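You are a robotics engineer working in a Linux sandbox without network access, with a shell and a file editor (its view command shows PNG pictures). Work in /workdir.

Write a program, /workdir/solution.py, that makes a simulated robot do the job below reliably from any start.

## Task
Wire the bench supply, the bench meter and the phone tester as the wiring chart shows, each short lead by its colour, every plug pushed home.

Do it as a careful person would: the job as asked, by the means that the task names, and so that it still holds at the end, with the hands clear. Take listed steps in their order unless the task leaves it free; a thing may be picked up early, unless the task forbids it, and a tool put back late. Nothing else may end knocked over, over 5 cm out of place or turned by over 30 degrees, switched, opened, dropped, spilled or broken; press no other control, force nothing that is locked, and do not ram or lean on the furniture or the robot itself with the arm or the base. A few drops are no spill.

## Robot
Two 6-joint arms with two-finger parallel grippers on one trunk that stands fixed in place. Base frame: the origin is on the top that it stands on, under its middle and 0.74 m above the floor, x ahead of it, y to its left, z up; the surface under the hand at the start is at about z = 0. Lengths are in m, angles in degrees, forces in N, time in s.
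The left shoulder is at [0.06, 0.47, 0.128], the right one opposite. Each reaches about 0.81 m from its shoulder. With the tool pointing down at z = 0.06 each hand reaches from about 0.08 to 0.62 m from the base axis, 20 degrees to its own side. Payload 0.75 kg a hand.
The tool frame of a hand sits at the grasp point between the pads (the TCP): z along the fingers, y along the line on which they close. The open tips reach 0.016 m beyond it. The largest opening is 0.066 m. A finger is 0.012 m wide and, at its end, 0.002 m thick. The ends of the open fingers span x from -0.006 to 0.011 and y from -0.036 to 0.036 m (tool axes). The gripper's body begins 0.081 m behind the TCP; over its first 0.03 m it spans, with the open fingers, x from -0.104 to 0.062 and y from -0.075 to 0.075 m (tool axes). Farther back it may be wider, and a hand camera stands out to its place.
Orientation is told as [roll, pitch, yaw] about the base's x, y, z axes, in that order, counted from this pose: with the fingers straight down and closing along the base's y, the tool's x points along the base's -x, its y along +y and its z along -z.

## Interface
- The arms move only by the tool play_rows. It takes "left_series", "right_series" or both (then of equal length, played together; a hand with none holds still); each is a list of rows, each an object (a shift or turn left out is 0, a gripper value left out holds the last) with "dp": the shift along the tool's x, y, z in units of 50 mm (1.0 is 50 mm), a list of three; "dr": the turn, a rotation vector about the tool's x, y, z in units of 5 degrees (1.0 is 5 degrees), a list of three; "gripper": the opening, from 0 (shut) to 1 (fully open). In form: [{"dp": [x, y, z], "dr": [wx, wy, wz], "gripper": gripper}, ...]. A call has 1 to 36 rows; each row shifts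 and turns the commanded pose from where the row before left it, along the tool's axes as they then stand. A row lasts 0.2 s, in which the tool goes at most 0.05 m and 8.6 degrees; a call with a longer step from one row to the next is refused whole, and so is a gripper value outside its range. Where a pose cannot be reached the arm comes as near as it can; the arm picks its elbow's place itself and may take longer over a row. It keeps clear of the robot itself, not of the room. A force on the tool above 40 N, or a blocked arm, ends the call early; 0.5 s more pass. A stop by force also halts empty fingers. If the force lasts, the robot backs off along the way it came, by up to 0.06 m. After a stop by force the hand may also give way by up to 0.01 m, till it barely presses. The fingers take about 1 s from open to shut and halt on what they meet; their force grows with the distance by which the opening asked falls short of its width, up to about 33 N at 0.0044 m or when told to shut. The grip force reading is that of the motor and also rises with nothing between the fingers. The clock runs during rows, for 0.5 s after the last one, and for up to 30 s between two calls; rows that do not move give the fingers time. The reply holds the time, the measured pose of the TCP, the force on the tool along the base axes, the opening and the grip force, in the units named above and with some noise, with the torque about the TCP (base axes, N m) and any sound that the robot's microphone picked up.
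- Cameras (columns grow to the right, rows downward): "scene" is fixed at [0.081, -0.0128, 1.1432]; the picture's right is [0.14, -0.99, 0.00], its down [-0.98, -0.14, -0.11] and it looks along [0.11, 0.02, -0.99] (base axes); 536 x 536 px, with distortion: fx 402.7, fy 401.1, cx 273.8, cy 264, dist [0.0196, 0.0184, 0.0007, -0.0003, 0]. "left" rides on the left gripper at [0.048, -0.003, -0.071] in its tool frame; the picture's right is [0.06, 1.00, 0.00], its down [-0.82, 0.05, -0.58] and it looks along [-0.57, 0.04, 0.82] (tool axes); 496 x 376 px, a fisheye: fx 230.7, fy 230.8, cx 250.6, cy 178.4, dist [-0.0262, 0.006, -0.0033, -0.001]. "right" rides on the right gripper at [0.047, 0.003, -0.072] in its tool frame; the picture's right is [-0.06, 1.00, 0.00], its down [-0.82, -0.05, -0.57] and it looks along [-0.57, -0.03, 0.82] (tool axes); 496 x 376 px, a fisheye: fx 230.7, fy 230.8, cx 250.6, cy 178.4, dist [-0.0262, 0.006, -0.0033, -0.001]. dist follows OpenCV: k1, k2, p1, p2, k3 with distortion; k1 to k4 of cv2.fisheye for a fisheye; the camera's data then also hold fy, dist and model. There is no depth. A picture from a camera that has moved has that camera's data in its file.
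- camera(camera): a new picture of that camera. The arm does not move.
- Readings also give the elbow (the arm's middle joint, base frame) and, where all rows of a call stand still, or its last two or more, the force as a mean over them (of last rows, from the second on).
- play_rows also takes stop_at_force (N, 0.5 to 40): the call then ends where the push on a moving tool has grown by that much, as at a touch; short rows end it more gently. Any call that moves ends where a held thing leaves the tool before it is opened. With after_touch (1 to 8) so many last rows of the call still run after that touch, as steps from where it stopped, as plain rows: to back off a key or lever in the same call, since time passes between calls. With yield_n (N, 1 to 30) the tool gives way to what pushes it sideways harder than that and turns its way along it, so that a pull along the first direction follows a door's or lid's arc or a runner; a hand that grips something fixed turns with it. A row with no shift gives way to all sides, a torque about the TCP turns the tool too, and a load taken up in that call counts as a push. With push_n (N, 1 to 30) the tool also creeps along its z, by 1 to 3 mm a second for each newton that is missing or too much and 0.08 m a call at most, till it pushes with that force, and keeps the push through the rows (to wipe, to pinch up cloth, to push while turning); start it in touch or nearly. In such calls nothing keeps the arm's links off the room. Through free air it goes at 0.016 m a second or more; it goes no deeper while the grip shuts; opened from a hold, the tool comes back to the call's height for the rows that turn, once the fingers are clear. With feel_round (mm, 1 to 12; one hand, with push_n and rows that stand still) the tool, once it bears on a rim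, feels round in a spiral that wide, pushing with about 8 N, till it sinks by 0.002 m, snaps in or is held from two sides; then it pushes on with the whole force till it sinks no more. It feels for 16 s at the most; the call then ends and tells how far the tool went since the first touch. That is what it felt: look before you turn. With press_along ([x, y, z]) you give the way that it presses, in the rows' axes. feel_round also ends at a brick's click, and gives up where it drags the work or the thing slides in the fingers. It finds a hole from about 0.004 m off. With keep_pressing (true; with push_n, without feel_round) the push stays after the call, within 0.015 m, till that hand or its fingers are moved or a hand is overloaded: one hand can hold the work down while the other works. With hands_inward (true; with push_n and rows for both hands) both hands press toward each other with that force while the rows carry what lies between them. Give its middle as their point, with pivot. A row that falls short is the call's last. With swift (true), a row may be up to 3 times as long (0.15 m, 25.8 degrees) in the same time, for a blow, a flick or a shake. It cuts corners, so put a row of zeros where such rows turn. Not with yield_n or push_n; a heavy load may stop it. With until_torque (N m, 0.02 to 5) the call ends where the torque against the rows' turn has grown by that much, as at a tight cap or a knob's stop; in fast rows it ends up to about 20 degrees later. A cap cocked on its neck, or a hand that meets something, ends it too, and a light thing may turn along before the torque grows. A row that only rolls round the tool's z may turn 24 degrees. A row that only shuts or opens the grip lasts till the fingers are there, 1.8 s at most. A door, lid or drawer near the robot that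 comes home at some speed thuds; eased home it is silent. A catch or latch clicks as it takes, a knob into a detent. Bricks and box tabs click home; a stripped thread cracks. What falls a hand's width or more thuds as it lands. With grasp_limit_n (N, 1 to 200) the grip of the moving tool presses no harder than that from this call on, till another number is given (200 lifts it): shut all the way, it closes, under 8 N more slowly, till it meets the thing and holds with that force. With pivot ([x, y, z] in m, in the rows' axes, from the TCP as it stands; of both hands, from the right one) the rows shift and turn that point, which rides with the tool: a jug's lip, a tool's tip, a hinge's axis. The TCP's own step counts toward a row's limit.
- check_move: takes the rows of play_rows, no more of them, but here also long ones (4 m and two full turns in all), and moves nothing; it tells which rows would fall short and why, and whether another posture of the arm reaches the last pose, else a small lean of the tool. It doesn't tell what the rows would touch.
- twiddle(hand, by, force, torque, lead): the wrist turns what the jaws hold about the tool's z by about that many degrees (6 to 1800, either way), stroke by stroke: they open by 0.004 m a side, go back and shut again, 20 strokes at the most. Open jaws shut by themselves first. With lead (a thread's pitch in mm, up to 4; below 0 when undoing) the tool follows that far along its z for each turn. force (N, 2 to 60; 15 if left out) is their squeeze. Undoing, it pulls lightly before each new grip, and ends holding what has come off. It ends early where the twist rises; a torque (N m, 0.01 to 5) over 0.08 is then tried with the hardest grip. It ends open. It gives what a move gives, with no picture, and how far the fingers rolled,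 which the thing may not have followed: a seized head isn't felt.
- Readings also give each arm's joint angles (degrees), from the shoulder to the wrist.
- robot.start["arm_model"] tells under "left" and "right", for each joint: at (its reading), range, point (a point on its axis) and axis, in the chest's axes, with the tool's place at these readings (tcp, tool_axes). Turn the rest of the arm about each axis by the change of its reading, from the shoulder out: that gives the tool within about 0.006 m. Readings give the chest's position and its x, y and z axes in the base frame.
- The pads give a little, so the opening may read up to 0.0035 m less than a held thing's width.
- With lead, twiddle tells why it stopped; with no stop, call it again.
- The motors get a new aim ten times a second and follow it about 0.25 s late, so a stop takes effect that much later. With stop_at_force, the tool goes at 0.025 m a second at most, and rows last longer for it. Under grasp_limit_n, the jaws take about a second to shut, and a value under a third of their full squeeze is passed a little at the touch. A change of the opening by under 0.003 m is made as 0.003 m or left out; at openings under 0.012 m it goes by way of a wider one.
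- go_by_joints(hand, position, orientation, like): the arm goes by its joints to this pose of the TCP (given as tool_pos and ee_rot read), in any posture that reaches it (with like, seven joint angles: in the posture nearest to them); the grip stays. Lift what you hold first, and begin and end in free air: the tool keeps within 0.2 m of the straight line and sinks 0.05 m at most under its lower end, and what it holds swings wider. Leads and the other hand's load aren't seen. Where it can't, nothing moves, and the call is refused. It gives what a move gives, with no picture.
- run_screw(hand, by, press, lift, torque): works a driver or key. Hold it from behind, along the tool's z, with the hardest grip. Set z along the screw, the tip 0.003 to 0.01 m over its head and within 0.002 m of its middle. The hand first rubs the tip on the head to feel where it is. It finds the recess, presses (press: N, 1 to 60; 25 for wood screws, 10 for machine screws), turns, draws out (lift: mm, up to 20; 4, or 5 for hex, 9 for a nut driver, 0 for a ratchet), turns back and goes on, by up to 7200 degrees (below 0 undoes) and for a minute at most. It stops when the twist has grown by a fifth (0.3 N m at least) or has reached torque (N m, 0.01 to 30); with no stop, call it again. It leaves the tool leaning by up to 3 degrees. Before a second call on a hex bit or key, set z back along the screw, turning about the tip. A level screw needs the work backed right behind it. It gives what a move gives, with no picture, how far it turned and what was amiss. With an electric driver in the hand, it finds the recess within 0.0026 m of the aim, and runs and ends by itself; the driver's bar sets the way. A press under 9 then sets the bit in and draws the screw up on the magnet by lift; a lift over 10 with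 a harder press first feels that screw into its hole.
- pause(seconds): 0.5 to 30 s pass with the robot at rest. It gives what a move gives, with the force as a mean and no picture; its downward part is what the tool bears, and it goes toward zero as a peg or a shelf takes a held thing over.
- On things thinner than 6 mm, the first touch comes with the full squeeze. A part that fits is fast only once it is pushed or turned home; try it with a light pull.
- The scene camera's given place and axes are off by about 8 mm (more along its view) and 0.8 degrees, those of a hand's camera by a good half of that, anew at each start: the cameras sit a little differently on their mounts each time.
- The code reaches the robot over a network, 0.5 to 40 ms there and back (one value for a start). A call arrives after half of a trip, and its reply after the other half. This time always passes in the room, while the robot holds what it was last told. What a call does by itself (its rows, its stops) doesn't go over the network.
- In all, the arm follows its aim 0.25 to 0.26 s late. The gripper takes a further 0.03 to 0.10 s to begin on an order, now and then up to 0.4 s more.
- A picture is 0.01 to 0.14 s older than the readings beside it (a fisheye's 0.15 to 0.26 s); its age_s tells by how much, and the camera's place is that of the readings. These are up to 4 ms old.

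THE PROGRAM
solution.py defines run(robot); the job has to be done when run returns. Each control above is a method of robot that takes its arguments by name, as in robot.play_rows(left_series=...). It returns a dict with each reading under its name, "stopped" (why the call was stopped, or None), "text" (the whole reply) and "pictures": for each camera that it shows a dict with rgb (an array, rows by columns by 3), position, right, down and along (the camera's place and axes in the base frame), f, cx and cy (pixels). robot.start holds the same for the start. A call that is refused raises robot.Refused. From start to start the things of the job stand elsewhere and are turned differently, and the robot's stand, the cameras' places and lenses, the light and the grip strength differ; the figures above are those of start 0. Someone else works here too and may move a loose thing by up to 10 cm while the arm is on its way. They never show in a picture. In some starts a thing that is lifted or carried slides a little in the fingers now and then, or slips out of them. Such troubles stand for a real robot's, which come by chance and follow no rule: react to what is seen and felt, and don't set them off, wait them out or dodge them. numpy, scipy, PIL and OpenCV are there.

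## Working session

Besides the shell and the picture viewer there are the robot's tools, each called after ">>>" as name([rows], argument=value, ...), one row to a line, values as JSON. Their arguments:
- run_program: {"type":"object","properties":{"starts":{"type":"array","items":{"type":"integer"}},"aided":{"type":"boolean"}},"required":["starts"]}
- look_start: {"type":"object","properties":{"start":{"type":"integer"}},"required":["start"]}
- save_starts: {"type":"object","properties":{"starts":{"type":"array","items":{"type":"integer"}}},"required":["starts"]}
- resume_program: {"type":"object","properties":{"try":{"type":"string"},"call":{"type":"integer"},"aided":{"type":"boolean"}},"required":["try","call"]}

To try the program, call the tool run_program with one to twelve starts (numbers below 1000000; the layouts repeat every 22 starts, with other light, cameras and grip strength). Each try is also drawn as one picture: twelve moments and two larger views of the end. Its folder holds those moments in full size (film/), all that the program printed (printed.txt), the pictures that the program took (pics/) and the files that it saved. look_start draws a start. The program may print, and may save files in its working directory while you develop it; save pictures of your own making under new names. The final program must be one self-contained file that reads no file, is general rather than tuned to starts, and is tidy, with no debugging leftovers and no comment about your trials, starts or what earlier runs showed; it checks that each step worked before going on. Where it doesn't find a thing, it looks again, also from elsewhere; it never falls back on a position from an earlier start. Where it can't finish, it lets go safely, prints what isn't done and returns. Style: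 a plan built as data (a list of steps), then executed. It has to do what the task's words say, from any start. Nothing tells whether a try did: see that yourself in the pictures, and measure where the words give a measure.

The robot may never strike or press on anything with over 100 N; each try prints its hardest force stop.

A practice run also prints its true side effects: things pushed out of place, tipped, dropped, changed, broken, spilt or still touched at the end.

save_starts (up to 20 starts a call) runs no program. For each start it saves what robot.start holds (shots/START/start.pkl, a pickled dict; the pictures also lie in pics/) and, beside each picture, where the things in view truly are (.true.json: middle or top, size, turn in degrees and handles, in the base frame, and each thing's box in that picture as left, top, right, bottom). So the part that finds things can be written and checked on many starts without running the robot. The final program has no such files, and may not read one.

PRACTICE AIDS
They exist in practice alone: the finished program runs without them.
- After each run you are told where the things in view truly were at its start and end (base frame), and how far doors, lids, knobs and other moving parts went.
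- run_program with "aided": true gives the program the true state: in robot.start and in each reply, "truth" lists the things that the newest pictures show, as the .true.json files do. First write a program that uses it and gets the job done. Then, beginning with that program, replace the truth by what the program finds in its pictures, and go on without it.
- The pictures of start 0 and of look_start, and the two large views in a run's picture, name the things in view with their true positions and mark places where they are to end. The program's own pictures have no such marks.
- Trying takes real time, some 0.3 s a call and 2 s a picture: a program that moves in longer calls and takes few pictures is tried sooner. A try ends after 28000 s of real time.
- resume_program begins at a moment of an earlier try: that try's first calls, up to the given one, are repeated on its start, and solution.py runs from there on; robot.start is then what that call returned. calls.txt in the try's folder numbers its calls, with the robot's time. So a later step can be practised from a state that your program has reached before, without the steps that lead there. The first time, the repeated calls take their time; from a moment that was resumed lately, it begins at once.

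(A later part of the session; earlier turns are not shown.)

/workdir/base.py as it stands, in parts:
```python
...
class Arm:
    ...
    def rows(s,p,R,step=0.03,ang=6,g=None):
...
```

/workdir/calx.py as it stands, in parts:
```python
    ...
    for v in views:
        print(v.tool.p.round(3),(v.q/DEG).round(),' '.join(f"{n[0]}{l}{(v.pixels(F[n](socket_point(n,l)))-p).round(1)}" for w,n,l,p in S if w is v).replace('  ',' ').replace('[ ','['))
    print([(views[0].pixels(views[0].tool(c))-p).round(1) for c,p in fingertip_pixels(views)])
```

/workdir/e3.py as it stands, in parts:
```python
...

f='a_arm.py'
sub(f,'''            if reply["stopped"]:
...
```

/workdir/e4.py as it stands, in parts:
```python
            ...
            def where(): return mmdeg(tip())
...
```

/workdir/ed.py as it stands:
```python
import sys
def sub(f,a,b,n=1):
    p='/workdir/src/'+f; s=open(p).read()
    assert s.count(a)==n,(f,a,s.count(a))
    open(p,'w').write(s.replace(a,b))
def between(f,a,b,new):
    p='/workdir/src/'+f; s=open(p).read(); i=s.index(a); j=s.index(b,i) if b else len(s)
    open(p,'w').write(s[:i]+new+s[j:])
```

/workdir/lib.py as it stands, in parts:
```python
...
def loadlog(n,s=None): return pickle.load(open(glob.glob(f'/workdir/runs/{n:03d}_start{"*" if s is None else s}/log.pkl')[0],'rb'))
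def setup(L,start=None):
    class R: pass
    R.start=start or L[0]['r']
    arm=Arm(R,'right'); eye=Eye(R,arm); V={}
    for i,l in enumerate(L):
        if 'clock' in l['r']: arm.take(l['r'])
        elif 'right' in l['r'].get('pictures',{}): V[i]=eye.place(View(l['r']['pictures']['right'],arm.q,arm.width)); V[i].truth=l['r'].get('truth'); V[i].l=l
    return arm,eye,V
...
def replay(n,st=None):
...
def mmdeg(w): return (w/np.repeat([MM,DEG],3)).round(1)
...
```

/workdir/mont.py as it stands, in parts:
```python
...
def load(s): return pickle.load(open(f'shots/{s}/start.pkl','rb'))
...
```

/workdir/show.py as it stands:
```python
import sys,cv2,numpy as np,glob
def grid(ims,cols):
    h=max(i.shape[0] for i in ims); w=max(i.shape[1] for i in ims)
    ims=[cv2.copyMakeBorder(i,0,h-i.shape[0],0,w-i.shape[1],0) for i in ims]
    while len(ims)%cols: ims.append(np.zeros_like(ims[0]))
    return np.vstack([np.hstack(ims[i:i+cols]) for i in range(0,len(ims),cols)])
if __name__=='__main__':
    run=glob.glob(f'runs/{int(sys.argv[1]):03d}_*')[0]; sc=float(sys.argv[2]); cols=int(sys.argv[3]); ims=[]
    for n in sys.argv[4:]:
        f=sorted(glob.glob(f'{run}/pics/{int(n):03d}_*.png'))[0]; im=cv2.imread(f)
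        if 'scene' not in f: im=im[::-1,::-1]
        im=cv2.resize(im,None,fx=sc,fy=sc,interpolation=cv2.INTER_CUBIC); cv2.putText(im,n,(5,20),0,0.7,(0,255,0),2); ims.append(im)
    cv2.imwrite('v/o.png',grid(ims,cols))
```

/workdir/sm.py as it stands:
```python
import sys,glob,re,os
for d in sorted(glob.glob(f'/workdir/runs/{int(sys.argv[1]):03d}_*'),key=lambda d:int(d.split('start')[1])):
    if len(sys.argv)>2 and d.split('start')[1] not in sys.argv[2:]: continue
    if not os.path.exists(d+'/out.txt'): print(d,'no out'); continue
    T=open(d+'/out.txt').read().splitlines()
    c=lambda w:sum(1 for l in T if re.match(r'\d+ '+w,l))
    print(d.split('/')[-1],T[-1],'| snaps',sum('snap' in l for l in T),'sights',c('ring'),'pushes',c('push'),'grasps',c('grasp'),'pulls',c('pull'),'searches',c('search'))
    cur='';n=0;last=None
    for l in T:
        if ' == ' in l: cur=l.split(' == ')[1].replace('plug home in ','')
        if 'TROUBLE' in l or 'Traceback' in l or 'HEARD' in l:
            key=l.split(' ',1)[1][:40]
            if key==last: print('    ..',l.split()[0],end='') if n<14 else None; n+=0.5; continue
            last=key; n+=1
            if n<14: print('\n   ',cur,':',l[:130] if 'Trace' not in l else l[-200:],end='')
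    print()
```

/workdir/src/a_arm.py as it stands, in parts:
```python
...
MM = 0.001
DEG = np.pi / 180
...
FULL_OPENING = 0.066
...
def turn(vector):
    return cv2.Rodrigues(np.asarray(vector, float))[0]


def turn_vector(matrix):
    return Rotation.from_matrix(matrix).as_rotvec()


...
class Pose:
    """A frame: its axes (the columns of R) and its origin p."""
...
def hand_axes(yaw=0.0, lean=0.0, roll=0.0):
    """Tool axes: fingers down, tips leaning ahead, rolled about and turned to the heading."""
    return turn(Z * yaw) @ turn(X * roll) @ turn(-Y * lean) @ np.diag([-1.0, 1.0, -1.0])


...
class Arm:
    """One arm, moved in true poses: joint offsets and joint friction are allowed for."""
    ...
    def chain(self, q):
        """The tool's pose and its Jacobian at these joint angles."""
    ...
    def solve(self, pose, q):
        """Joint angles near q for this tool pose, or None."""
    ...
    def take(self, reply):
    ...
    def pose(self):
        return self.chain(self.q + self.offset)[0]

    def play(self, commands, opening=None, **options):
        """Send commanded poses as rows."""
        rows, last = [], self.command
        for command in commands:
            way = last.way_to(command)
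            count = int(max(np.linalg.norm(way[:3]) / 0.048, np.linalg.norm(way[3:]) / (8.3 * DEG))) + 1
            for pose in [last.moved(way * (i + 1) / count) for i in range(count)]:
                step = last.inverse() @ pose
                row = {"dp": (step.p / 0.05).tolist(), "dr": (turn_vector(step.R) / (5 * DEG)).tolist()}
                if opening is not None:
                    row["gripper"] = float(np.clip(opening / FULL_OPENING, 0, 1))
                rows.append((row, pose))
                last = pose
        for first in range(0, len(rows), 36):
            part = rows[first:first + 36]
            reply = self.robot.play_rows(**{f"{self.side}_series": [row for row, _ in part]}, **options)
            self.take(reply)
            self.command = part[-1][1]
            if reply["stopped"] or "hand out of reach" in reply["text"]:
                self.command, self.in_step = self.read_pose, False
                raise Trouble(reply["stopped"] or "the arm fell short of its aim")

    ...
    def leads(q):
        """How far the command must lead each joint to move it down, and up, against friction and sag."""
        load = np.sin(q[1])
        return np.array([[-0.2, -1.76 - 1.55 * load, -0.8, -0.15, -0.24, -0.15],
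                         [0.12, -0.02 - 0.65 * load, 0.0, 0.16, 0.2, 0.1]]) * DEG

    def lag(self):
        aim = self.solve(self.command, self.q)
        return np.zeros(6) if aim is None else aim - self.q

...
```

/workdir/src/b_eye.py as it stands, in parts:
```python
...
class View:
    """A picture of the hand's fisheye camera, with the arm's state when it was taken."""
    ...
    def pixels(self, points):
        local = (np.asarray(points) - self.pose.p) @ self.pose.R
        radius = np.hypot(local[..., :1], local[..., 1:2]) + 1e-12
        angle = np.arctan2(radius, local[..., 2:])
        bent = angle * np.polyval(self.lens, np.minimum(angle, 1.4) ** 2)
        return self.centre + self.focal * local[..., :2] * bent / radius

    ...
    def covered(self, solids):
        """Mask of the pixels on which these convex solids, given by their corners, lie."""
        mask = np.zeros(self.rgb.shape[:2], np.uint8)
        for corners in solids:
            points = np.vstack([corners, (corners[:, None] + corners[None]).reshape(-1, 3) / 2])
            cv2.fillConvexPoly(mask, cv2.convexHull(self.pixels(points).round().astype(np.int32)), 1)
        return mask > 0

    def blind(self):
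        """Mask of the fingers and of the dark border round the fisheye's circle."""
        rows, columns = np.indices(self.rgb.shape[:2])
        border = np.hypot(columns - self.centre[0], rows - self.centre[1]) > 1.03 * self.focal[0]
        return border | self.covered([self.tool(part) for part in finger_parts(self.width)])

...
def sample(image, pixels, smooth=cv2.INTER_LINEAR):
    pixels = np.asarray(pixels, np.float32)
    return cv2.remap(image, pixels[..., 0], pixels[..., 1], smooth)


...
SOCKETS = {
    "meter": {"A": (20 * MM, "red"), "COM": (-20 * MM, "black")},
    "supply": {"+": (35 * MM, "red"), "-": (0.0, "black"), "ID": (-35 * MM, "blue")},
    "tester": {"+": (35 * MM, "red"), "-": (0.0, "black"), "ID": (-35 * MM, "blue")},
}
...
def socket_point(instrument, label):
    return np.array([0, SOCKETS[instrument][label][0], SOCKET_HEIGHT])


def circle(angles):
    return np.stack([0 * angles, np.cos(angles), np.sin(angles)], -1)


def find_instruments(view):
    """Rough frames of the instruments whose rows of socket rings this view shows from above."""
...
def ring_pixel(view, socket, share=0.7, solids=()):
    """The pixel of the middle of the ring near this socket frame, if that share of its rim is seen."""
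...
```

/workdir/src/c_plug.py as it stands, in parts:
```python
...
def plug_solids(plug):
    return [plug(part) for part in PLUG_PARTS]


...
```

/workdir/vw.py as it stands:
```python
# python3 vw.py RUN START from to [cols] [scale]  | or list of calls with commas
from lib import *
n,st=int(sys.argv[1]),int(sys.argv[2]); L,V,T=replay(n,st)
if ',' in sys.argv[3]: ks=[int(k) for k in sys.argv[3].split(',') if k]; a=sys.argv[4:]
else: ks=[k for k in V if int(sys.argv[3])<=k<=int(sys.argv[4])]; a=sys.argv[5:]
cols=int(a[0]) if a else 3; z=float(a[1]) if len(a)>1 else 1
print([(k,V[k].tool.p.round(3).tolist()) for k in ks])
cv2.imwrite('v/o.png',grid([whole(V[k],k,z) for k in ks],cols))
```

```bash
cd /workdir && python3 sm.py 17 | cut -c1-200 | grep .; cat > pr.py <<'E'
import re,sys,glob,numpy as np
num=lambda s:[float(x) for x in re.findall(r'-?\d+\.?\d*',s)]
for d in sorted(glob.glob(f'/workdir/runs/{int(sys.argv[1]):03d}_*')):
    if len(sys.argv)>2 and d.split('start')[1] not in sys.argv[2:]: continue
    print(d.split('start')[1],end=''); n=0; h=None
    for l in open(d+'/out.txt'):
        w=l.split()
        if len(w)<2: continue
        if w[1]=='==': so=w[-2][0]+w[-1]
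        if w[1]=='held': h0=h; h=num(l)
        if w[1]=='probe': n+=1; p=num(l)
        if w[1]=='ring' and n: print(f'\n {w[0]} {so} n{n} d{p[1]} dz{num(l)[3]} true{h[10] if len(h)>10 else ""} pitch {h0[6]}>{h[6]} tries',end=''); n=0
        if w[1]=='try': print(f' {num(l)[2]}',end='')
        if w[1]=='TROUBLE': print(' T',end=''); n=0
        if 'snap' in l: print(f' snapz {num(l)[5]}',end='')
    print()
E
python3 pr.py 17
```

```text
017_start5 994 END real s 1266 cpu 76 | snaps 8 sights 18 pushes 84 grasps 16 pulls 2 searches 17
    finding the instruments, and so all wiring : 65 TROUBLE not found: tester
    yellow tester + : 817 TROUBLE the plug lies badly in the fingers
017_start6 926 END real s 1173 cpu 69 | snaps 8 sights 17 pushes 97 grasps 15 pulls 1 searches 17
    black tester - : 472 TROUBLE the socket is not where it was
017_start8 1192 END real s 1548 cpu 71 | snaps 7 sights 20 pushes 152 grasps 16 pulls 3 searches 19
017_start75 766 END real s 966 cpu 51 | snaps 8 sights 16 pushes 107 grasps 12 pulls 0 searches 13
017_start81 1323 END real s 1650 cpu 76 | snaps 8 sights 22 pushes 138 grasps 20 pulls 3 searches 17
017_start85 1079 END real s 1507 cpu 88 | snaps 8 sights 17 pushes 151 grasps 21 pulls 5 searches 21
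    blue tester ID : 581 TROUBLE the socket is not where it was
    blue tester ID : 751 TROUBLE stopped in row 5 (right hand): the force on the tool passed its limit at 40 N (the readings are from after the stop); 
5 T
 332 mA n3 d0.6 dz-0.3 true-0.5 pitch -0.5>-2.7 tries 2.2 4.2 snapz 0.8
 397 s+ n3 d0.5 dz-0.3 true-0.2 pitch 0.0>-0.0 tries 3.5 snapz 0.3
 458 s- n2 d-1.2 dz0.8 true1.3 pitch 1.2>1.3 tries 2.4 3.6 snapz 1.8
 563 t- n3 d-0.6 dz0.4 true-0.5 pitch -0.2>-0.3 tries 2.0 2.6 4.2 snapz 3.7
 671 tID n2 d-2.0 dz0.9 true0.9 pitch -2.3>-2.2 tries 2.8 snapz 3.4
 742 sID n3 d0.2 dz-0.2 true-0.5 pitch -2.8>-2.6 tries 2.5 3.3 snapz 0.8
 817 t+ n3 d-0.7 dz0.6 true0.1 pitch -5.2>-5.3 tries T
 860 t+ n3 d-1.8 dz1.2 true1.0 pitch -0.5>-0.6 tries 1.7 2.2 3.8 snapz 2.8
 935 mCOM n3 d0.4 dz0.1 true0.1 pitch -0.1>-0.3 tries 2.7 snapz 0.9
6
 227 mA n3 d-0.3 dz-0.1 true-0.6 pitch -0.9>-1.0 tries 2.9 snapz 0.2
 300 s+ n3 d-1.0 dz-0.1 true-0.6 pitch -0.7>-0.7 tries 4.0 snapz 0.2
 363 s- n3 d0.4 dz0.0 true0.2 pitch -0.7>-0.9 tries 4.1 snapz 0.2 T
 517 t- n3 d-0.5 dz0.1 true-0.4 pitch 0.6>0.8 tries 4.6 snapz 0.2
 591 tID n3 d-0.1 dz0.3 true0.4 pitch -0.5>-0.6 tries 3.9 snapz -0.3
 709 sID n3 d-0.5 dz-0.0 true-0.6 pitch -0.8>-0.9 tries 4.6 snapz -0.2
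 783 t+ n3 d-0.7 dz0.1 true-0.6 pitch -0.8>-0.9 tries 4.5 snapz -0.2
 858 mCOM n3 d-0.3 dz0.5 true0.6 pitch -0.4>-0.5 tries 2.3 4.2 snapz -0.1
75
 197 mA n3 d2.2 dz-0.8 true-1.6 pitch -0.4>-0.4 tries 2.0 3.8 snapz 0.9
 307 s+ n3 d0.7 dz-0.1 true-0.7 pitch -0.5>-0.3 tries 3.1 snapz 0.6
 378 s- n3 d0.8 dz-0.2 true-0.4 pitch -1.5>-1.4 tries 1.8 3.6 snapz 0.5
 438 t- n2 d-1.7 dz1.0 true0.6 pitch -0.4>-0.5 tries 3.4 snapz 1.6
 505 tID n2 d-2.5 dz0.9 true1.6 pitch -3.3>-3.2 tries 3.4 snapz 2.0
 562 sID n3 d1.1 dz-0.4 true-0.3 pitch -0.9>-1.0 tries 2.4 3.9 snapz 0.8
 628 t+ n2 d-1.7 dz0.5 true0.7 pitch -1.3>-1.2 tries 3.0 snapz 2.4
 700 mCOM n4 d2.4 dz-1.5 true-2.3 pitch -2.8>-2.7 tries 2.8 snapz 1.2
8
 243 mA n3 d-0.0 dz-0.1 true-0.5 pitch -1.0>-1.1 tries 2.5 3.1 snapz 0.4
 345 s+ n4 d0.6 dz-0.2 true-0.2 pitch -0.1>0.1 tries 1.6 1.5 1.9 2.1 3.6 snapz 1.6
 441 s- n4 d-0.3 dz0.5 true0.8 pitch -1.2>-2.6 tries 2.1 2.2 3.4 snapz 2.2
 518 t- n3 d-2.0 dz1.3 true1.4 pitch -2.1>-1.7 tries 1.5 1.4 1.6 1.2 1.5 1.4 0.9 0.9 2.3 2.3 3.2 snapz 5.3
 673 tID n2 d-0.9 dz0.7 true1.1 pitch -2.5>-2.8 tries 0.9 1.2 1.0 0.9 1.1 1.2 1.2 1.0 1.6 2.2 3.1 snapz 6.1
 849 sID n3 d1.1 dz-0.0 true0.1 pitch 0.5>0.7 tries 1.2 1.2 2.3 2.4 4.2
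 991 t+ n4 d0.1 dz0.4 true-0.0 pitch -0.6>-0.3 tries 1.3 1.5 2.1 2.9 snapz 2.6
 1123 mCOM n3 d1.3 dz-0.3 true0.1 pitch -0.8>-0.5 tries 1.9 1.9 4.2 snapz 0.4
81
 277 mA n3 d-0.2 dz0.1 true0.1 pitch -0.7>-0.7 tries 3.8 snapz 0.7
 387 s+ n3 d0.3 dz-0.0 true0.3 pitch -0.5>-0.4 tries 2.3 4.4 snapz 1.0
 461 s- n4 d0.3 dz-1.1 true-0.1 pitch -0.4>-0.6 tries 2.1 4.1 snapz 0.3
 530 t- n4 d-0.5 dz0.0 true-0.4 pitch -0.5>-0.4 tries 2.1 2.4 4.6 snapz 0.9
 686 tID n5 d-0.8 dz0.1 true-0.3 pitch -0.4>-0.2 tries 0.6 0.6 1.0 1.3 0.1 0.5 0.5 0.5 1.0 1.6 1.4 1.4 1.1 1.2 0.9 0.8 0.2 0.0 0.6 0.4 -0.6 0.6 1.1 1.0 -0.0 0.6 0.9 1.7 2.2 3.5 snapz 3.5
 1066 sID n10 d1.5 dz-1.0 true-1.7 pitch -2.3>-2.0 tries 1.3 2.3 4.0 snapz 0.1
 1172 t+ n7 d-0.8 dz0.4 true0.1 pitch -0.1>-0.2 tries 2.0 2.0 2.8 4.3 snapz 4.1
 1258 mCOM n6 d-0.8 dz0.1 true0.1 pitch 0.3>-0.1 tries 2.6 snapz 0.7
85
 253 mA n3 d1.5 dz0.9 true-1.1 pitch -0.7>-0.8 tries 4.0 snapz 0.2
 350 s+ n3 d0.1 dz-0.5 true-1.3 pitch -0.1>0.0 tries 1.4 4.4 snapz 0.1
 425 s- n3 d-0.2 dz0.8 true-0.2 pitch -2.0>-2.0 tries 4.0 snapz 0.7
 494 t- n2 d-2.7 dz1.5 true2.3 pitch 0.5>1.1 tries 3.1 snapz 1.6 T
 699 tID n2 d-1.9 dz1.2 true1.3 pitch -3.5>-3.5 tries 4.3 T snapz 0.8
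 810 sID n3 d0.5 dz-0.7 true-0.8 pitch -1.8>-2.4 tries 1.2 2.8 snapz 0.8
 873 t+ n2 d-1.6 dz0.8 true0.7 pitch -2.6>-2.6 tries 2.4 3.0 snapz 2.2
 986 mCOM n4 d5.5 dz-3.1 true-4.2 pitch 1.1>1.3 tries 2.4 3.3 snapz 0.3
```

```bash
cd /workdir && awk '$1>=672 && $1<=860' runs/017_start81/out.txt | sed "s/('err'.*//" | cut -c1-90 | tr '\n' ';' | cut -c1-4200; echo; echo; awk '$1>=505 && $1<=615' runs/017_start8/out.txt | sed "s/('err'.*//" | cut -c1-90 | tr '\n' ';' | cut -c1-3000
```

```text
675 held 0.96 [-0.1 0.3 0.1 -0.2 -0.4 -0.] ;675 ring [0.7 -0.1 0.];677 probe [-2.7 8.4 1.7] [-7. -3. -0.];678 probe [-2. 8.9 2.3] [-7. -2. -1.];679 probe [-1. 9.1 3.2] [-8. -3. 0.];680 probe [-0.9 9.2 3.1] [-11. -3. 1.];681 probe [-0.8 9.2 2.9] [-11. -2. 2.];686 held 0.94 [-0. 0.3 0.1 -0.2 -0.2 -0.1] ;686 ring [0. 0. 0.1];692 settled [-1.7 0.1 0.5];697 touch [0.5 -0. 0.4];698 try 3 [0.6 1.2 1.2];699 try 6 [0.6 1.2 1.4];707 settled [-1.8 -0.4 -0.];712 touch [1. -0.7 0.6];713 try 3 [1. 0.2 0.8];714 try 6 [1.3 0.4 1.6];719 held 0.95 [-0. 0.3 0.1 -0.3 -0.4 -0.2] ;719 ring [0.5 -0.3 0.];727 settled [-2.2 -0.3 1.2];732 touch [-0.2 -0.6 0.9];733 try 3 [0.1 -0.2 1.5];734 try 6 [0.5 0. 2.];738 settled [-2.2 0.3 0.7];743 touch [0.6 0.1 1.4];744 try 3 [0.5 0.6 1.8];745 try 6 [0.5 0.5 2.3];750 held 0.96 [-0.1 0.2 0.1 -0.3 -0.2 -0.2] ;750 ring [-0.5 -0.4 0.];759 settled [-2.8 0.7 -0.3];764 touch [1. 0.6 -0.4];765 try 3 [1. 1.7 0.4];766 try 6 [1.6 1. 0.9];774 settled [-1.9 0.1 -0.1];779 touch [1.2 0.2 0.1];780 try 3 [1.4 0.9 1.];781 try 6 [1.4 1. 1.];786 held 0.91 [-0.1 0.2 0.1 -0.1 -0.4 -0.2] ;786 ring [0.4 0.4 0.];795 settled [-3. 1.2 -0.4];800 touch [1.1 1. 0.5];801 try 3 [1.1 1.1 0.9];802 try 6 [1.2 0.8 1.2];810 settled [-1.2 1.9 0.7];815 touch [0.7 1. 0.2];816 try 3 [0.9 1. 1.];817 try 6 [0.8 0.8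 1.2];822 held 0.94 [-0. 0.2 0.2 -0.2 -0.5 -0.3] ;822 ring [0.7 -0.1 0.];831 settled [-2.1 -0.8 0.8];836 touch [-0.1 -0.5 0.3];837 try 3 [0.2 -0.1 1.3];838 try 6 [0. 0.1 1.5];843 settled [-1.6 -1.2 0.4];848 touch [0.4 -0.3 0.6];849 try 3 [0.6 0.3 1.5];850 try 6 [0.4 0.3 1.7];855 held 0.91 [0. 0.2 0.2 -0.3 -0.7 -0.2] ;855 ring [-1.7 0.1 0.];


505 held 0.65 [-1.2 0.1 0.3 0. -1.4 -0.2] ;509 held 0.64 [-1.1 0.1 0.5 0.1 -2.1 -0.4] ;509 ring [0.3 -0. 0.];511 probe [-2. 3.6 2.3] [-8. -5. -1.];512 probe [-2. 3.7 2.6] [-11. -5. -1.];513 probe [-2. 3.7 2.6] [-12. -4. -1.];518 held 0.65 [-1.2 0.1 0.4 -0. -1.7 -0.4] ;518 ring [0. -0.1 1.3];527 settled [-1.2 0.8 0.6];532 touch [1.7 -0.2 0.3];533 try 3 [1.5 -0.6 0.3];534 try 6 [1.4 -1. 0.5];542 settled [-2.3 0.3 0.4];547 touch [1.1 -0. 0.2];548 try 3 [1.6 -1.5 0.3];549 try 6 [1.2 -1.7 0.7];554 held 0.63 [-1.1 0.1 0.6 0.1 -2.3 -0.2] ;554 ring [-0.2 -0.9 0.];563 settled [-1.9 -0.6 0.7];568 touch [1.3 0.9 1.2];569 try 3 [1.5 -0. 1.6];570 try 6 [1.4 -0.7 1.7];574 settled [-2.4 0. 1.2];579 touch [1. -1.1 0.8];580 try 3 [0.9 -2.6 1.3];581 try 6 [0.9 -2.7 1.4];586 held 0.65 [-1.2 0.2 0.5 -0.1 -1.9 -0.1] ;586 ring [0.5 -0.2 0.];590 settled [-2.2 -0.2 -0.8];595 touch [2. -0.1 -0.3];596 try 3 [2.3 0. -0.2];597 try 6 [2.3 -0. -0.2];598 try 8 [3.2 -0.5 0.5];599 push 5.0 0.0 [-14.1 -2.6 1.8 0.4 0. 2.7] [-12. -2. -3.];600 push 7.0 0.0 [-13.9 -2.6 1.9 0.3 0.1 2.7] [-14. -1. -4.];601 push 8.7 0.0 [-13.7 -2.6 2.1 0.2 0.2 2.7] [-14. -1. -5.];602 push 10.6 0.0 [-13.4 -2.7 2.6 0.1 0.2 2.8] [-14. -1. -4.];603 push 12.3 0.0 [-12.8 -2.7 3.1 0.1 0.2 2.9] [-16. 0. -5.];604 push 13.7 0.0 [-10. -2.6 4. 0.3 -0.2 3.] [-13. 2. -4.];605 push 12.8 0.0 [-9. -2.6 4.3 0.3 -0.2 2.9] [-19. -1. -5.];606 push 13.9 0.0 [-8.9 -2.3 4.5 0.4 -0.1 2.9] [-21. -1. -5.];607 push 15.7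 2.0 [-7.4 -1.4 4.6 0.3 0. 3.] [-20. 2. -3.];608 push 16.2 0.0 [-7.3 -1.4 4.5 0.3 0.1 2.8] [-26. -2. -3.];609 push 18.1 2.0 [-6.8 -1.3 4.8 0.3 0.3 2.8] [-23. 1. -4.];610 push 19.6 2.5 [-5.7 -1.3 4.5 0.3 0.2 2.7] [-24. 1. 1.];611 push 20.5 0.0 [-5.7 -1.3 4.5 0.3 0.2 2.6] [-28. 1. 2.];612 push 22.5 2.0 [-5. -1.1 4.6 0.2 0.3 2.7] [-33. -1. -4.];613 push 21.8 0.0 [-5. -1.1 4.5 0.2 0.3 2.7] [-33. -1. -3.];614 push 21.5 2.0 [-4.1 -0.9 4.5 0.2 0.3 2.6] [-29. -2. -3.];615 push 22.4 0.0 [-4. -1. 4.6 0.2 0.4 2.6] [-35. -2. -5.];
```

```bash
cd /workdir && cat > lagx.py <<'E'
from lib import *
def extract(n,st):
    L=loadlog(n,st); a,_,_=setup(L[:1]); out=[]
    for i,l in enumerate(L[1:],1):
        if l['name']=='camera': continue
        q0=a.q; a.take(l['r'])
        if l['name']=='go_by_joints':
            a.command=Pose(Rotation.from_euler('xyz',l['k']['orientation'],degrees=True).as_matrix()@hand_axes(),l['k']['position']); continue
        for r in l['k']['right_series']: a.command=a.command@Pose(turn(np.array(r['dr'])*5*DEG),np.array(r['dp'])*.05)
        if l['r']['stopped']: a.command=a.read_pose; continue
        out.append(np.r_[i,a.q,a.q-q0,a.lag(),a.read_pose.p,a.width,len(l['k']['right_series']),a.force])
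    return np.array(out)
D={st:extract(17,st) for st in (5,6,8,75,81,85)}; D.update({st:extract(15,st) for st in (70,71,76,86,87)})
pickle.dump(D,open('lagx.pkl','wb'))
E
python3 lagx.py; cat > lagy.py <<'E'
from lib import *
D=pickle.load(open('lagx.pkl','rb'))
for st,A in D.items():
    n=17 if st in(5,6,8,75,81,85) else 15
    contact=set(); last=0
    for l in open(f'runs/{n:03d}_start{st}/out.txt'):
        w=l.split()
        if not w[0].isdigit(): continue
        if w[1] in('probe','touch','try','push'): contact|=set(range(last+1,int(w[0])+(5 if w[1]=='push' else 1)))
        last=int(w[0])
    A=A[[int(i) not in contact for i in A[:,0]]]; q,dq,lag=A[:,1:7],A[:,7:13],A[:,13:19]; M=np.array([Arm.leads(x) for x in q])
    for nm,sel in(('near',q[:,1]<5*DEG),('far ',q[:,1]>15*DEG)):
        s=''
        for j in range(6):
            for k,sg in enumerate((-1,1)):
                m=sel&(dq[:,j]*sg>0.12*DEG); r=(lag[m,j]-M[m,k,j])/DEG; s+=f'{np.median(r)*100:4.0f}'
            s+=' |'
        print(str(st).rjust(2),nm,s)
E
python3 lagy.py
```

```text
 5 near   30  24 |   3  17 |  -5  13 | -13 -10 |  -0 -23 |  15  18 |
 5 far    19  14 |  -5  23 | -18 -13 |  -1  -4 |  12  -2 |  -2   2 |
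 6 near   19  16 |  -2 -27 | -57 -41 |  31  -6 |  75  70 |  -2 -20 |
 6 far    -2  -5 |  16  18 | -70 -57 |  17  -7 |  61  53 | -15 -29 |
 8 near   48  38 |  36  51 |   3  19 | -21 -31 | -44 -52 |  74  61 |
 8 far    13  10 |  33  48 | -17 -21 |  -1  -6 | -18 -25 |  12  14 |
75 near   13   2 |  27   6 |  -6 -11 |   3  -4 |  17  15 |   3 -11 |
75 far     5   1 |  16  16 |  -9 -34 |  -3  -3 |  18   8 |  -5  -1 |
81 near  -61 -60 |   5   3 |   9   5 |  42  18 |   2 -10 | -88-110 |
81 far   -17 -18 | -26 -13 |  46  25 |   7  -1 |   2 -19 | -27 -21 |
85 near    7   6 | -23 -25 |  -6 -11 |  11 -10 |  33  38 | -12  -2 |
85 far     8   1 | -20  -2 |   2  -6 | -10 -16 |  21  17 |  -5   7 |
70 near   11   9 | -44 -40 |  30  24 |  -4  -6 |   3  -9 |   6  23 |
70 far    14  12 | -21 -17 |  33  12 | -14 -19 |   5 -15 |  22  27 |
71 near  -18 -24 |  -9  -5 |  -1   9 |   8  -3 |  14   7 | -43 -37 |
71 far     6  -0 | -11   3 |   2   7 |   1  -2 |  10  -7 | -14 -12 |
76 near  -10  -0 | -10 -13 |  48  36 |  13   7 | -30 -22 |  -3   1 |
76 far     0  -0 | -11 -17 |  36  24 |  -5  -2 | -12 -29 |  -4  11 |
86 near    3  -4 | -16 -22 |  38  16 |   5 -14 |  12   6 |  -9  -2 |
86 far    11   5 | -19  -3 |  33   8 |  -2 -12 |   6 -14 |   7  10 |
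87 near   23  21 | -27 -19 |   4   4 |  -7  -6 |  33  16 |  25  26 |
87 far    20   5 | -28   5 |  14  -8 |  -9  -9 |  14  -1 |  18  16 |
```

```bash
cd /workdir && cat > lagz.py <<'E'
from lib import *
D=pickle.load(open('lagx.pkl','rb'))
arm=setup(pickle.load(open('cache_s15_85.pkl','rb'))[:1])[0]
def data(st):
    A=D[st]; n=17 if st in(5,6,8,75,81,85) else 15
    contact=set(); last=0
    for l in open(f'runs/{n:03d}_start{st}/out.txt'):
        w=l.split()
        if not w[0].isdigit(): continue
        if w[1] in('probe','touch','try','push'): contact|=set(range(last+1,int(w[0])+(5 if w[1]=='push' else 1)))
        last=int(w[0])
    A=A[[int(i) not in contact for i in A[:,0]]]; q,dq,lag=A[:,1:7],A[:,7:13],A[:,13:19]; M=np.array([Arm.leads(x) for x in q])
    r=lag-np.where(dq>0,M[:,1],M[:,0]); ok=(np.abs(dq)>.12*DEG)&(np.abs(r)<2.5*DEG); B=[]
    for x in q:
        t,J=arm.chain(x); S=np.eye(6); S[:3,3:]=np.cross(np.eye(3),t.p-[.33,-.2,.05]).T; B.append(np.linalg.solve(J,S))
    return A,r,ok,np.array(B)
if __name__=='__main__':
  for st in D:
    A,r,ok,B=data(st); sd=lambda r,m:[int(100*np.sqrt(np.mean(r[m[:,j],j]**2))/DEG) for j in range(6)]
    for part in np.array_split(np.arange(len(A)),3):
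        m=ok.copy(); m[:part[0]]=0; m[part[-1]:]=0
        x=np.linalg.lstsq(B[m],r[m],rcond=None)[0]; print(st,mmdeg(x),sd(r,m),sd(r-B@x,m))
E
python3 lagz.py; python3 - <<'E'
import pickle
L=pickle.load(open('/workdir/cache_s15_81.pkl','rb'))
print(L[1]['k'],L[1]['r']['text'][:1200]); print(L[2]['r']['text'][:300])
E
```

```text
5 [-0.3  0.6 -0.2 -0.  -0.   0.1] [17, 41, 29, 19, 33, 20] [13, 38, 28, 18, 31, 20]
5 [-1.2  1.  -0.9 -0.  -0.1  0.2] [37, 22, 30, 25, 34, 39] [18, 17, 26, 19, 29, 31]
5 [-0.4  2.2 -0.8  0.   0.1  0.2] [27, 55, 54, 26, 27, 32] [13, 45, 36, 25, 26, 29]
6 [ 1.   0.8  0.7 -0.1  0.   0. ] [14, 41, 55, 20, 40, 36] [10, 34, 26, 19, 25, 25]
6 [ 0.1  0.8  2.1 -0.2  0.1  0. ] [25, 30, 58, 40, 74, 50] [15, 26, 22, 26, 24, 32]
6 [ 0.4  1.2  2.8 -0.1  0.1 -0.2] [21, 44, 95, 40, 102, 39] [13, 29, 31, 28, 32, 30]
8 [ 0.4  0.9 -0.6 -0.1 -0.1  0.1] [16, 49, 46, 23, 31, 28] [13, 42, 41, 22, 30, 28]
8 [ 0.3  3.  -1.9  0.1 -0.  -0. ] [44, 75, 56, 43, 47, 74] [18, 47, 36, 31, 27, 40]
8 [-2.   2.2 -4.6  0.1  0.2 -0. ] [43, 76, 39, 32, 63, 74] [18, 45, 30, 23, 26, 33]
75 [ 0.3  0.1 -0.4 -0.1 -0.1  0.1] [15, 44, 35, 21, 30, 23] [14, 43, 34, 17, 28, 22]
75 [-0.3  0.8 -0.4 -0.1  0.1  0.1] [28, 33, 39, 25, 29, 37] [21, 28, 35, 25, 27, 32]
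75 [ 0.8  0.9 -0.4 -0.2  0.2 -0. ] [17, 57, 78, 29, 53, 32] [14, 30, 51, 22, 29, 25]
81 [ 0.2 -1.4  0.  -0.1 -0.1 -0. ] [22, 44, 51, 26, 29, 31] [18, 42, 35, 22, 25, 29]
81 [ 1.5 -1.9  0.1  0.1 -0.   0.1] [54, 40, 63, 37, 32, 85] [17, 37, 32, 24, 26, 35]
81 [ 3.4 -1.3  0.   0.   0.3  0.1] [72, 41, 49, 66, 36, 137] [18, 38, 33, 33, 32, 43]
85 [-0.7 -0.6  0.9 -0.2 -0.   0. ] [17, 37, 45, 24, 44, 29] [13, 36, 45, 23, 35, 28]
85 [-0.4 -0.2  2.2 -0.1 -0.1  0. ] [22, 47, 31, 29, 44, 39] [21, 37, 27, 28, 23, 36]
85 [-0.3  0.2  0.4 -0.1  0.1  0. ] [14, 41, 35, 26, 44, 29] [14, 40, 32, 26, 39, 30]
70 [ 0.   0.3  0.2  0.  -0.2 -0. ] [18, 35, 27, 26, 20, 34] [14, 36, 27, 18, 20, 23]
70 [-1.3 -0.4  1.   0.1 -0.2  0. ] [23, 46, 42, 33, 26, 45] [15, 28, 20, 25, 27, 29]
70 [-2.  -0.   2.   0.2 -0.2 -0. ] [28, 63, 57, 30, 27, 49] [10, 28, 34, 26, 23, 34]
71 [ 0.9 -0.2 -0.2 -0.2 -0.   0.2] [20, 38, 28, 22, 27, 39] [12, 35, 28, 21, 26, 26]
71 [ 0.3 -0.7  0.1 -0.   0.1  0.1] [26, 37, 35, 24, 28, 46] [16, 36, 32, 22, 26, 26]
71 [-0.6  0.4  0.9  0.   0.   0.2] [18, 38, 34, 32, 25, 40] [14, 37, 34, 26, 25, 28]
76 [ 0.3 -0.6 -0.2 -0.1 -0.   0. ] [11, 28, 36, 19, 25, 22] [10, 27, 25, 17, 22, 21]
76 [-1.  -0.6 -1.3  0.   0.   0. ] [12, 30, 49, 23, 42, 28] [13, 24, 28, 23, 28, 29]
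76 [-1.5 -0.3 -0.7  0.3  0.1 -0.2] [15, 32, 66, 26, 45, 36] [14, 17, 36, 22, 24, 29]
86 [ 0.3 -1.5 -0.4 -0.1 -0.1 -0.1] [22, 37, 43, 32, 25, 30] [16, 37, 34, 21, 23, 27]
86 [-1.3 -1.6 -0.4 -0.3  0.1  0.2] [26, 50, 57, 26, 29, 42] [21, 49, 45, 24, 26, 36]
86 [-2.5  0.9 -0.6 -0.   0.2  0.1] [33, 56, 46, 29, 32, 32] [19, 55, 41, 26, 30, 31]
87 [-0.7 -0.3 -0.4 -0.1  0.   0.1] [19, 37, 47, 20, 34, 28] [17, 37, 45, 20, 32, 27]
87 [-1.   1.   1.4  0.  -0.1  0. ] [32, 37, 28, 28, 31, 46] [18, 33, 28, 25, 22, 35]
87 [-1.2  0.1  0.4 -0.   0.  -0.2] [22, 29, 40, 30, 27, 51] [15, 23, 38, 26, 26, 34]
{'camera': 'scene'} taken
clock: 0.9
left_tool_pos: [0.3002, 0.4694, 0.3263]
left_ee_rot: [0.1, 0.3, 0.0]
left_force: [-1.1, 0.7, -0.8]
left_wrist_torque: [-0.06, -0.2, -0.04]
left_gripper_width: 0.0661
left_grip_force: 0.0
left_joint angles: [0.2, -19.3, 0.0, 90.8, -0.1, 108.9, 0.1]
left_elbow: [0.017, 0.4699, 0.4309]
right
```

```bash
cd /workdir && python3 - <<'E'
from ed import *
sub('a_arm.py',"""                row = {"dp": (step.p / 0.05).tolist(), "dr": (turn_vector(step.R) / (5 * DEG)).tolist()}
                if opening is not None:
                    row["gripper"] = float(np.clip(opening / FULL_OPENING, 0, 1))
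                rows.append((row, pose))
                last = pose
""","""                dp, dr = (step.p / 0.05).round(3), (turn_vector(step.R) / (5 * DEG)).round(3)
                row = {"dp": dp.tolist(), "dr": dr.tolist()}
                if opening is not None:
                    row["gripper"] = float(np.clip(opening / FULL_OPENING, 0, 1))
                last = last @ Pose(turn(dr * 5 * DEG), dp * 0.05)
                rows.append((row, last))
""")
E
python3 vw.py 17 5 3 24 3 0.85; awk '$1>=455 && $1<=473' runs/017_start6/out.txt | cut -c1-130;  awk '$1>=565 && $1<=582' runs/017_start85/out.txt | cut -c1-130
```

```text
[(5, [0.272, -0.304, 0.128]), (8, [0.269, -0.168, 0.13]), (11, [0.269, -0.029, 0.131]), (14, [0.275, -0.372, 0.129]), (17, [0.271, -0.236, 0.13]), (20, [0.271, -0.098, 0.13]), (23, [0.268, 0.043, 0.132])]
456 grasp [0.8 0.2 -0.4 0.3 -0.6 -0.2]
459 held 0.64 [-0.1 -0.1 0.1 1. -0.4 -0.9] ('err', ([-7.1, 8.1, -0.3]), 1, -1)
464 held 0.67 [-0.1 -0.1 0.1 1.1 -0.3 -0.9] ('err', ([-8. , 8.1, -0.5]), 1, -1)
464 ring [-0.2 0.8 0.]
466 probe [0.5 6.6 -0.8] [-7. -6. -0.]
467 probe [0.6 6.9 -1.3] [-12. -8. 1.]
468 probe [0.8 6.9 -1.3] [-15. -6. 4.]
472 held 0.62 [-0.1 -0.1 0.2 1. -0.6 -0.9] ('err', ([-8.3, 8.8, -0.3]), 1, -1)
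472 TROUBLE the socket is not where it was
565 grasp [0.1 0.5 -0.1 -0.2 0.2 -0.]
568 held 0.92 [-0.3 -0.2 -0.1 -0.4 0.4 -0.3] ('err', ([1.9, 6.5, -1.9]), 0, -2)
574 held 0.94 [-0.1 -0.3 0.1 0.1 -0.6 -0.5] ('err', ([6.5, 7.4, 2.3]), 0, -1)
574 ring [1.7 -0.4 0.]
576 probe [-3.4 6.2 -3.9] [-9. -3. 1.]
577 probe [-3.3 6.2 -3.8] [-12. -3. -2.]
581 held 0.9 [-0. -0.2 0.2 -0.1 -0.9 -0.5] ('err', ([6.7, 7. , 2.3]), 0, -1)
581 TROUBLE the socket is not where it was
```

View /workdir/v/o.png

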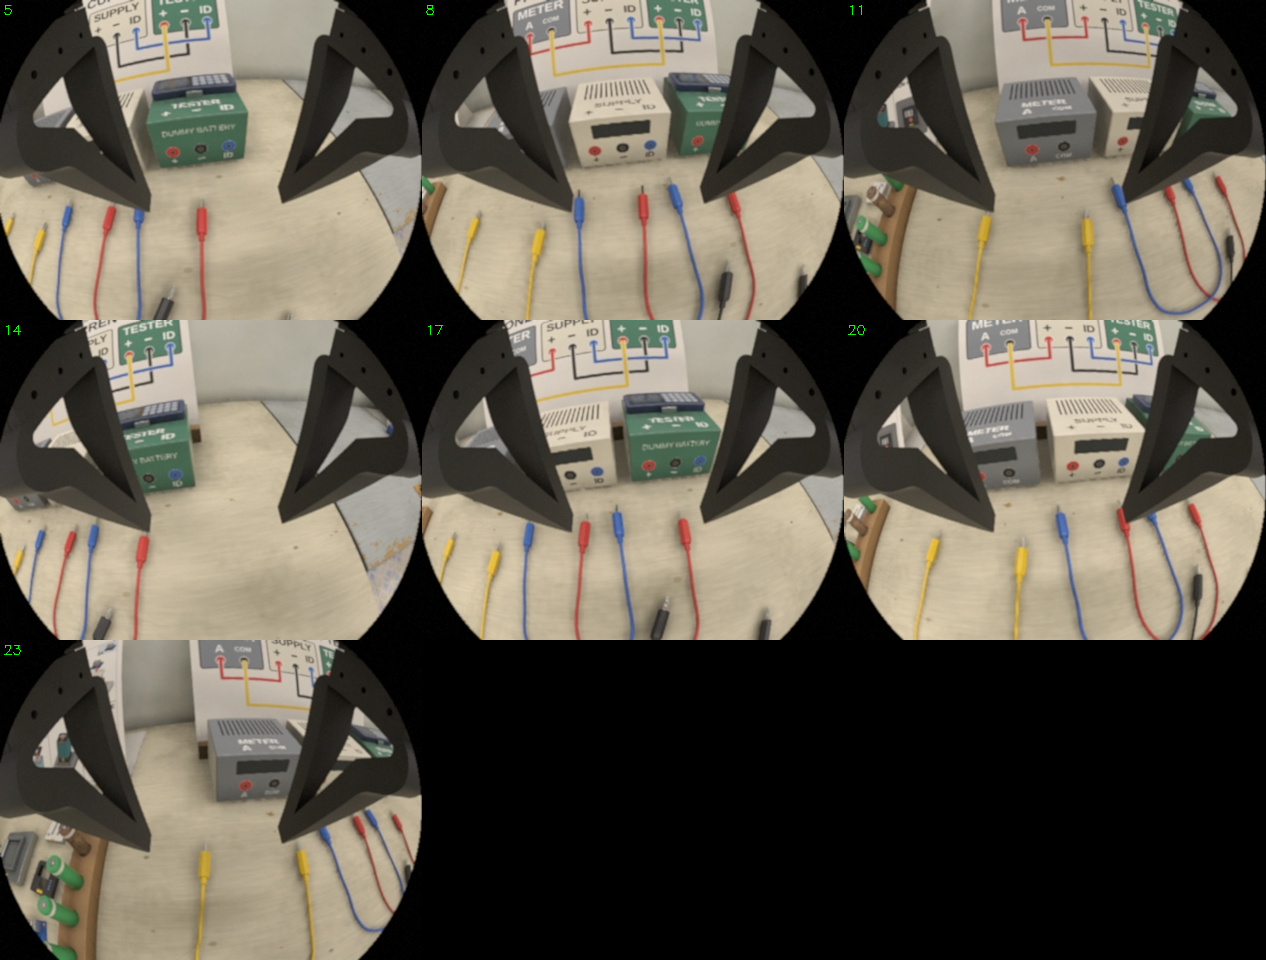

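```bash
cd /workdir && cat > rgx.py <<'E'
from lib import *
import os
# cache of crops for every ring look: (run,start,call,kind,name,label,view,frame,solids)
out=[]
for n in (14,15,17):
  for d in sorted(glob.glob(f'runs/{n:03d}_*')):
    st=int(d.split('start')[1]); L,V,lines=replay(n,st); so=None; fr=None
    def add(i,kind,nm,lb,frame,sol):
        v=V[i]; c=v.pixels(frame.p).round().astype(int)
        if not(45<c[0]<450 and 45<c[1]<330): return
        out.append(dict(id=(n,st,i,kind,nm,lb),rgb=v.rgb[c[1]-45:c[1]+45,c[0]-45:c[0]+45].astype(np.uint8),c=c,cam=(v.focal,v.centre,v.lens),pose=(v.pose.R,v.pose.p),tool=(v.tool.R,v.tool.p),width=v.width,frame=(frame.R,frame.p),sol=sol))
    for i,t in lines:
        w=t.split()
        if w[1]=='==': so=tuple(w[-2:])
        if w[1]=='front':
            fr=None
            for lb in SOCKETS[w[2]]:
                f=V[i].fronts[w[2]]@Pose(p=socket_point(w[2],lb)); pl=(w[2],lb) in V[i].plugged
                add(i,'plugged' if pl else 'free',w[2],lb,f,plug_solids(f) if pl else [])
        if w[1]=='ring' or 'not where it was' in t:
            v=V[i]; fr=fr or v.fronts[so[0]]@Pose(p=socket_point(*so)); add(i,'sight',*so,fr,plug_solids(v.plug))
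            if w[1]=='ring': fr=fr@Pose(p=np.array([float(x) for x in t.split('[')[1].strip(']').split()])*MM)
pickle.dump(out,open('rgx.pkl','wb')); print(len(out))
E
time python3 rgx.py; cat > t1.py <<'E'
from lib import *
L=loadlog(17,5)[:70]; arm,eye,V=setup(L)
for i,v in V.items():
    F=find_instruments(v)
    if 'tester' in F or i in(5,17): print(i,{k:f.p.round(3) for k,f in F.items()},[ring_pixel(v,F['tester']@Pose(p=socket_point('tester',l))) for l in SOCKETS['tester']] if 'tester' in F else '')
E
python3 t1.py
```

```text
1972
5 {'meter': array([ 0.414, -0.288,  0.   ]), 'tester': array([ 0.417, -0.306,  0.   ])} [array([292.45230412, 196.684379  ]), array([259.81505128, 200.33222682]), None]
17 {'meter': array([ 0.422, -0.288,  0.   ]), 'tester': array([ 0.424, -0.306,  0.   ])} [array([229.10616127, 204.57102543]), array([197.92705401, 207.54816605]), None]
29 {'meter': array([ 0.413, -0.288,  0.   ]), 'tester': array([ 0.416, -0.306,  0.   ])} [array([292.88511408, 195.42341442]), array([259.89802207, 199.20899003]), None]
38 {'meter': array([ 0.427, -0.281,  0.   ]), 'tester': array([ 0.429, -0.301,  0.   ])} [array([293.95133223, 235.39857102]), array([267.10681606, 238.59322921]), array([240.12302584, 241.57885713])]
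47 {'meter': array([ 0.412, -0.285,  0.   ]), 'tester': array([ 0.416, -0.303,  0.   ])} [None, array([316.7115788 , 229.70197724]), array([290.63417746, 233.73544879])]
50 {'meter': array([ 0.434, -0.285,  0.   ]), 'supply': array([ 0.419, -0.16 ,  0.   ]), 'tester': array([ 0.437, -0.303,  0.   ])} [array([240.66223955, 240.80640076]), array([214.60796295, 242.34718052]), None]
59 {'meter': array([ 0.426, -0.282,  0.   ]), 'tester': array([ 0.429, -0.3  ,  0.   ])} [array([292.8384684 , 234.93511036]), array([266.14678364, 237.71035698]), None]
real	0m12.869s
user	0m10.655s
sys	0m2.344s
```

```bash
cd /workdir && cat > rgy.py <<'E'
from lib import *
S=pickle.load(open('rgx.pkl','rb'))
def view_of(s):
    v=View.__new__(View); v.rgb=s['rgb'].astype(np.float32); v.focal,c,v.lens=s['cam']; v.centre=c-s['c']+45; v.pose=Pose(*s['pose']); v.tool=Pose(*s['tool']); v.width=s['width']
    v.log=np.log(cv2.GaussianBlur(v.rgb,(0,0),.7)+6); v.hidden=(v.blind()|v.covered(s['sol'])).astype(np.float32); return v
VS=[view_of(s) for s in S]
def ring(view,socket,mode=0):
    step, count = 0.25 * MM, 48
    ways = circle(np.arange(count) * 2 * np.pi / count)
    radii = 4 * MM + step * np.arange(37)
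    terms, rays = np.c_[np.ones(count), ways[:, 1:]], np.arange(count)
    hidden, centre = view.hidden, socket.p
    image=view.rgb
    if mode&1: image=image-GREY*image.mean(2,keepdims=True)
    for _ in range(4):
        pixels = view.pixels(centre + (ways[:, None] * radii[:, None]) @ socket.R.T)
        profiles = sample(image, pixels, cv2.INTER_CUBIC)
        if mode&2: profiles=ndimage.uniform_filter1d(profiles,3,axis=0,mode='wrap')
        free = sample(hidden, pixels)[:, 10:25].max(1) < 0.5
        if free.mean() < .2: return view.pixels(centre),0,0
        rim = np.median(profiles[free, 10:27], 0)
        misfit = np.stack([((profiles[:, k:k + 17] - rim) ** 2).mean((1, 2)) for k in range(21)], 1)
        k = misfit[:, 1:-1].argmin(1) + 1
        before, at, after = misfit[rays, k - 1], misfit[rays, k], misfit[rays, k + 1]
        shifts = step * (k - 10 + np.clip(0.5 * (before - after) / np.maximum(before - 2 * at + after, 1e-9), -1, 1))
        weights = good = free * (at < 0.5 * rim.var(0).mean()) * 1.0
        for _ in range(3):
            fit = np.linalg.lstsq(terms * weights[:, None], shifts * weights, rcond=None)[0]
            left = np.abs(shifts - terms @ fit)
            weights = good / (1 + (left / (0.4 * MM)) ** 2)
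        centre = centre + socket.R[:, 1:] @ fit[1:]
    return view.pixels(centre),(good * (left < 0.7 * MM)).mean(),free.mean()
GREY=0.6
def report(f,shift=(0,0,0)):
    R=[f(v,Pose(*s['frame'])@Pose(p=np.array(shift)*MM)) for s,v in zip(S,VS)]
    for kind in('free','sight','plugged'):
        print(f'{kind:8s}',' | '.join(f"{n[0]}{l} "+' '.join(str(int(100*x)) for x in np.percentile([r[1] for r,s in zip(R,S) if s['id'][3:]==(kind,n,l)],[95,100] if np.abs(shift).max()>8 else [0,10,50])) for n in SOCKETS for l in SOCKETS[n]))
    return R
if __name__=='__main__':
    for m in range(4): print(m); R=report(lambda v,f:ring(v,f,m))
    report(lambda v,f:ring(v,f,3),(0,-12,0)); report(lambda v,f:ring(v,f,3),(0,0,12)); report(lambda v,f:ring(v,f,3),(0,1.5,2))
E
time python3 rgy.py
```

```text
0
free     mA 95 95 98 | mCOM 93 97 100 | s+ 100 100 100 | s- 100 100 100 | sID 100 100 100 | t+ 93 96 100 | t- 89 91 95 | tID 75 83 91
sight    mA 64 70 77 | mCOM 60 64 77 | s+ 68 72 80 | s- 64 72 81 | sID 54 66 72 | t+ 66 70 79 | t- 2 60 75 | tID 37 48 68
plugged  mA 37 45 54 | mCOM 39 45 51 | s+ 0 43 53 | s- 39 47 56 | sID 0 37 45 | t+ 27 39 52 | t- 25 45 52 | tID 0 31 39
1
free     mA 100 100 100 | mCOM 93 97 100 | s+ 100 100 100 | s- 100 100 100 | sID 100 100 100 | t+ 100 100 100 | t- 91 93 97 | tID 97 97 100
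sight    mA 72 75 80 | mCOM 60 64 77 | s+ 70 74 80 | s- 64 72 81 | sID 54 66 73 | t+ 68 72 79 | t- 0 62 77 | tID 50 60 77
plugged  mA 39 50 56 | mCOM 37 45 52 | s+ 27 47 54 | s- 39 48 56 | sID 33 47 54 | t+ 31 41 54 | t- 25 43 52 | tID 18 41 50
2
free     mA 100 100 100 | mCOM 95 100 100 | s+ 100 100 100 | s- 100 100 100 | sID 100 100 100 | t+ 95 100 100 | t- 93 95 100 | tID 79 85 93
sight    mA 68 72 79 | mCOM 62 64 77 | s+ 68 72 79 | s- 64 72 81 | sID 50 64 71 | t+ 68 72 81 | t- 0 63 77 | tID 43 52 72
plugged  mA 37 45 54 | mCOM 39 45 50 | s+ 0 43 53 | s- 39 47 56 | sID 20 37 45 | t+ 25 39 52 | t- 25 44 52 | tID 0 31 39
3
free     mA 100 100 100 | mCOM 95 100 100 | s+ 100 100 100 | s- 100 100 100 | sID 100 100 100 | t+ 100 100 100 | t- 95 96 100 | tID 100 100 100
sight    mA 72 76 80 | mCOM 62 64 77 | s+ 70 74 80 | s- 64 72 81 | sID 54 66 75 | t+ 68 72 79 | t- 0 64 79 | tID 50 62 79
plugged  mA 37 50 56 | mCOM 35 45 52 | s+ 29 47 54 | s- 39 48 56 | sID 31 47 54 | t+ 29 41 54 | t- 27 43 52 | tID 0 41 50
free     mA 0 0 | mCOM 2 6 | s+ 0 0 | s- 2 10 | sID 0 2 | t+ 81 100 | t- 0 0 | tID 0 0
sight    mA 0 0 | mCOM 0 2 | s+ 0 2 | s- 2 2 | sID 0 4 | t+ 1 4 | t- 0 0 | tID 0 2
plugged  mA 0 4 | mCOM 2 2 | s+ 2 54 | s- 9 58 | sID 0 2 | t+ 0 2 | t- 0 2 | tID 2 35
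free     mA 0 0 | mCOM 8 8 | s+ 0 0 | s- 10 12 | sID 0 2 | t+ 0 0 | t- 0 0 | tID 0 0
sight    mA 0 0 | mCOM 34 100 | s+ 22 33 | s- 31 77 | sID 8 10 | t+ 8 75 | t- 29 31 | tID 0 29
plugged  mA 0 0 | mCOM 0 2 | s+ 0 0 | s- 0 10 | sID 0 0 | t+ 2 60 | t- 0 33 | tID 0 0
free     mA 100 100 100 | mCOM 95 100 100 | s+ 100 100 100 | s- 100 100 100 | sID 100 100 100 | t+ 100 100 100 | t- 95 96 100 | tID 100 100 100
sight    mA 0 75 80 | mCOM 0 64 77 | s+ 70 74 80 | s- 0 72 81 | sID 0 66 73 | t+ 68 72 79 | t- 0 0 77 | tID 0 14 77
plugged  mA 39 50 56 | mCOM 0 0 50 | s+ 0 47 55 | s- 41 47 56 | sID 31 47 54 | t+ 31 42 54 | t- 0 39 52 | tID 20 41 50
real	0m32.354s
user	0m32.327s
sys	0m0.224s
```

```bash
cd /workdir && cat > t2.py <<'E'
from rgy import *
rng=np.random.default_rng(0); TH=dict(free=.7,sight=.4,plugged=.35)
def multi(v,f,th):
    for o in [(0,0),(3,0),(-3,0),(0,3),(0,-3)]:
        r=ring(v,f@Pose(p=np.r_[0,o]*MM),1)
        if r[1]>=th: return r
st=collections.defaultdict(lambda:np.zeros(4,int))
for s,v in zip(S,VS):
    k=s['id'][3]; f=Pose(*s['frame']); a=multi(v,f,TH[k]); b=multi(v,f@Pose(p=np.r_[0,rng.uniform(-3.5,3.5,2)]*MM),TH[k])
    st[k]+=[1,a is None,b is None,a is not None and b is not None and np.linalg.norm(a[0]-b[0])>1.5]
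    if k=='sight' and (a is None or b is not None and np.linalg.norm(a[0]-b[0])>1.5): print(s['id'],a,b)
print(dict(st))
E
python3 t2.py
```

```text
{'free': array([596,   0,   0,   0]), 'sight': array([280,   0,   0,   0]), 'plugged': array([1096,    7,   35,    0])}
```

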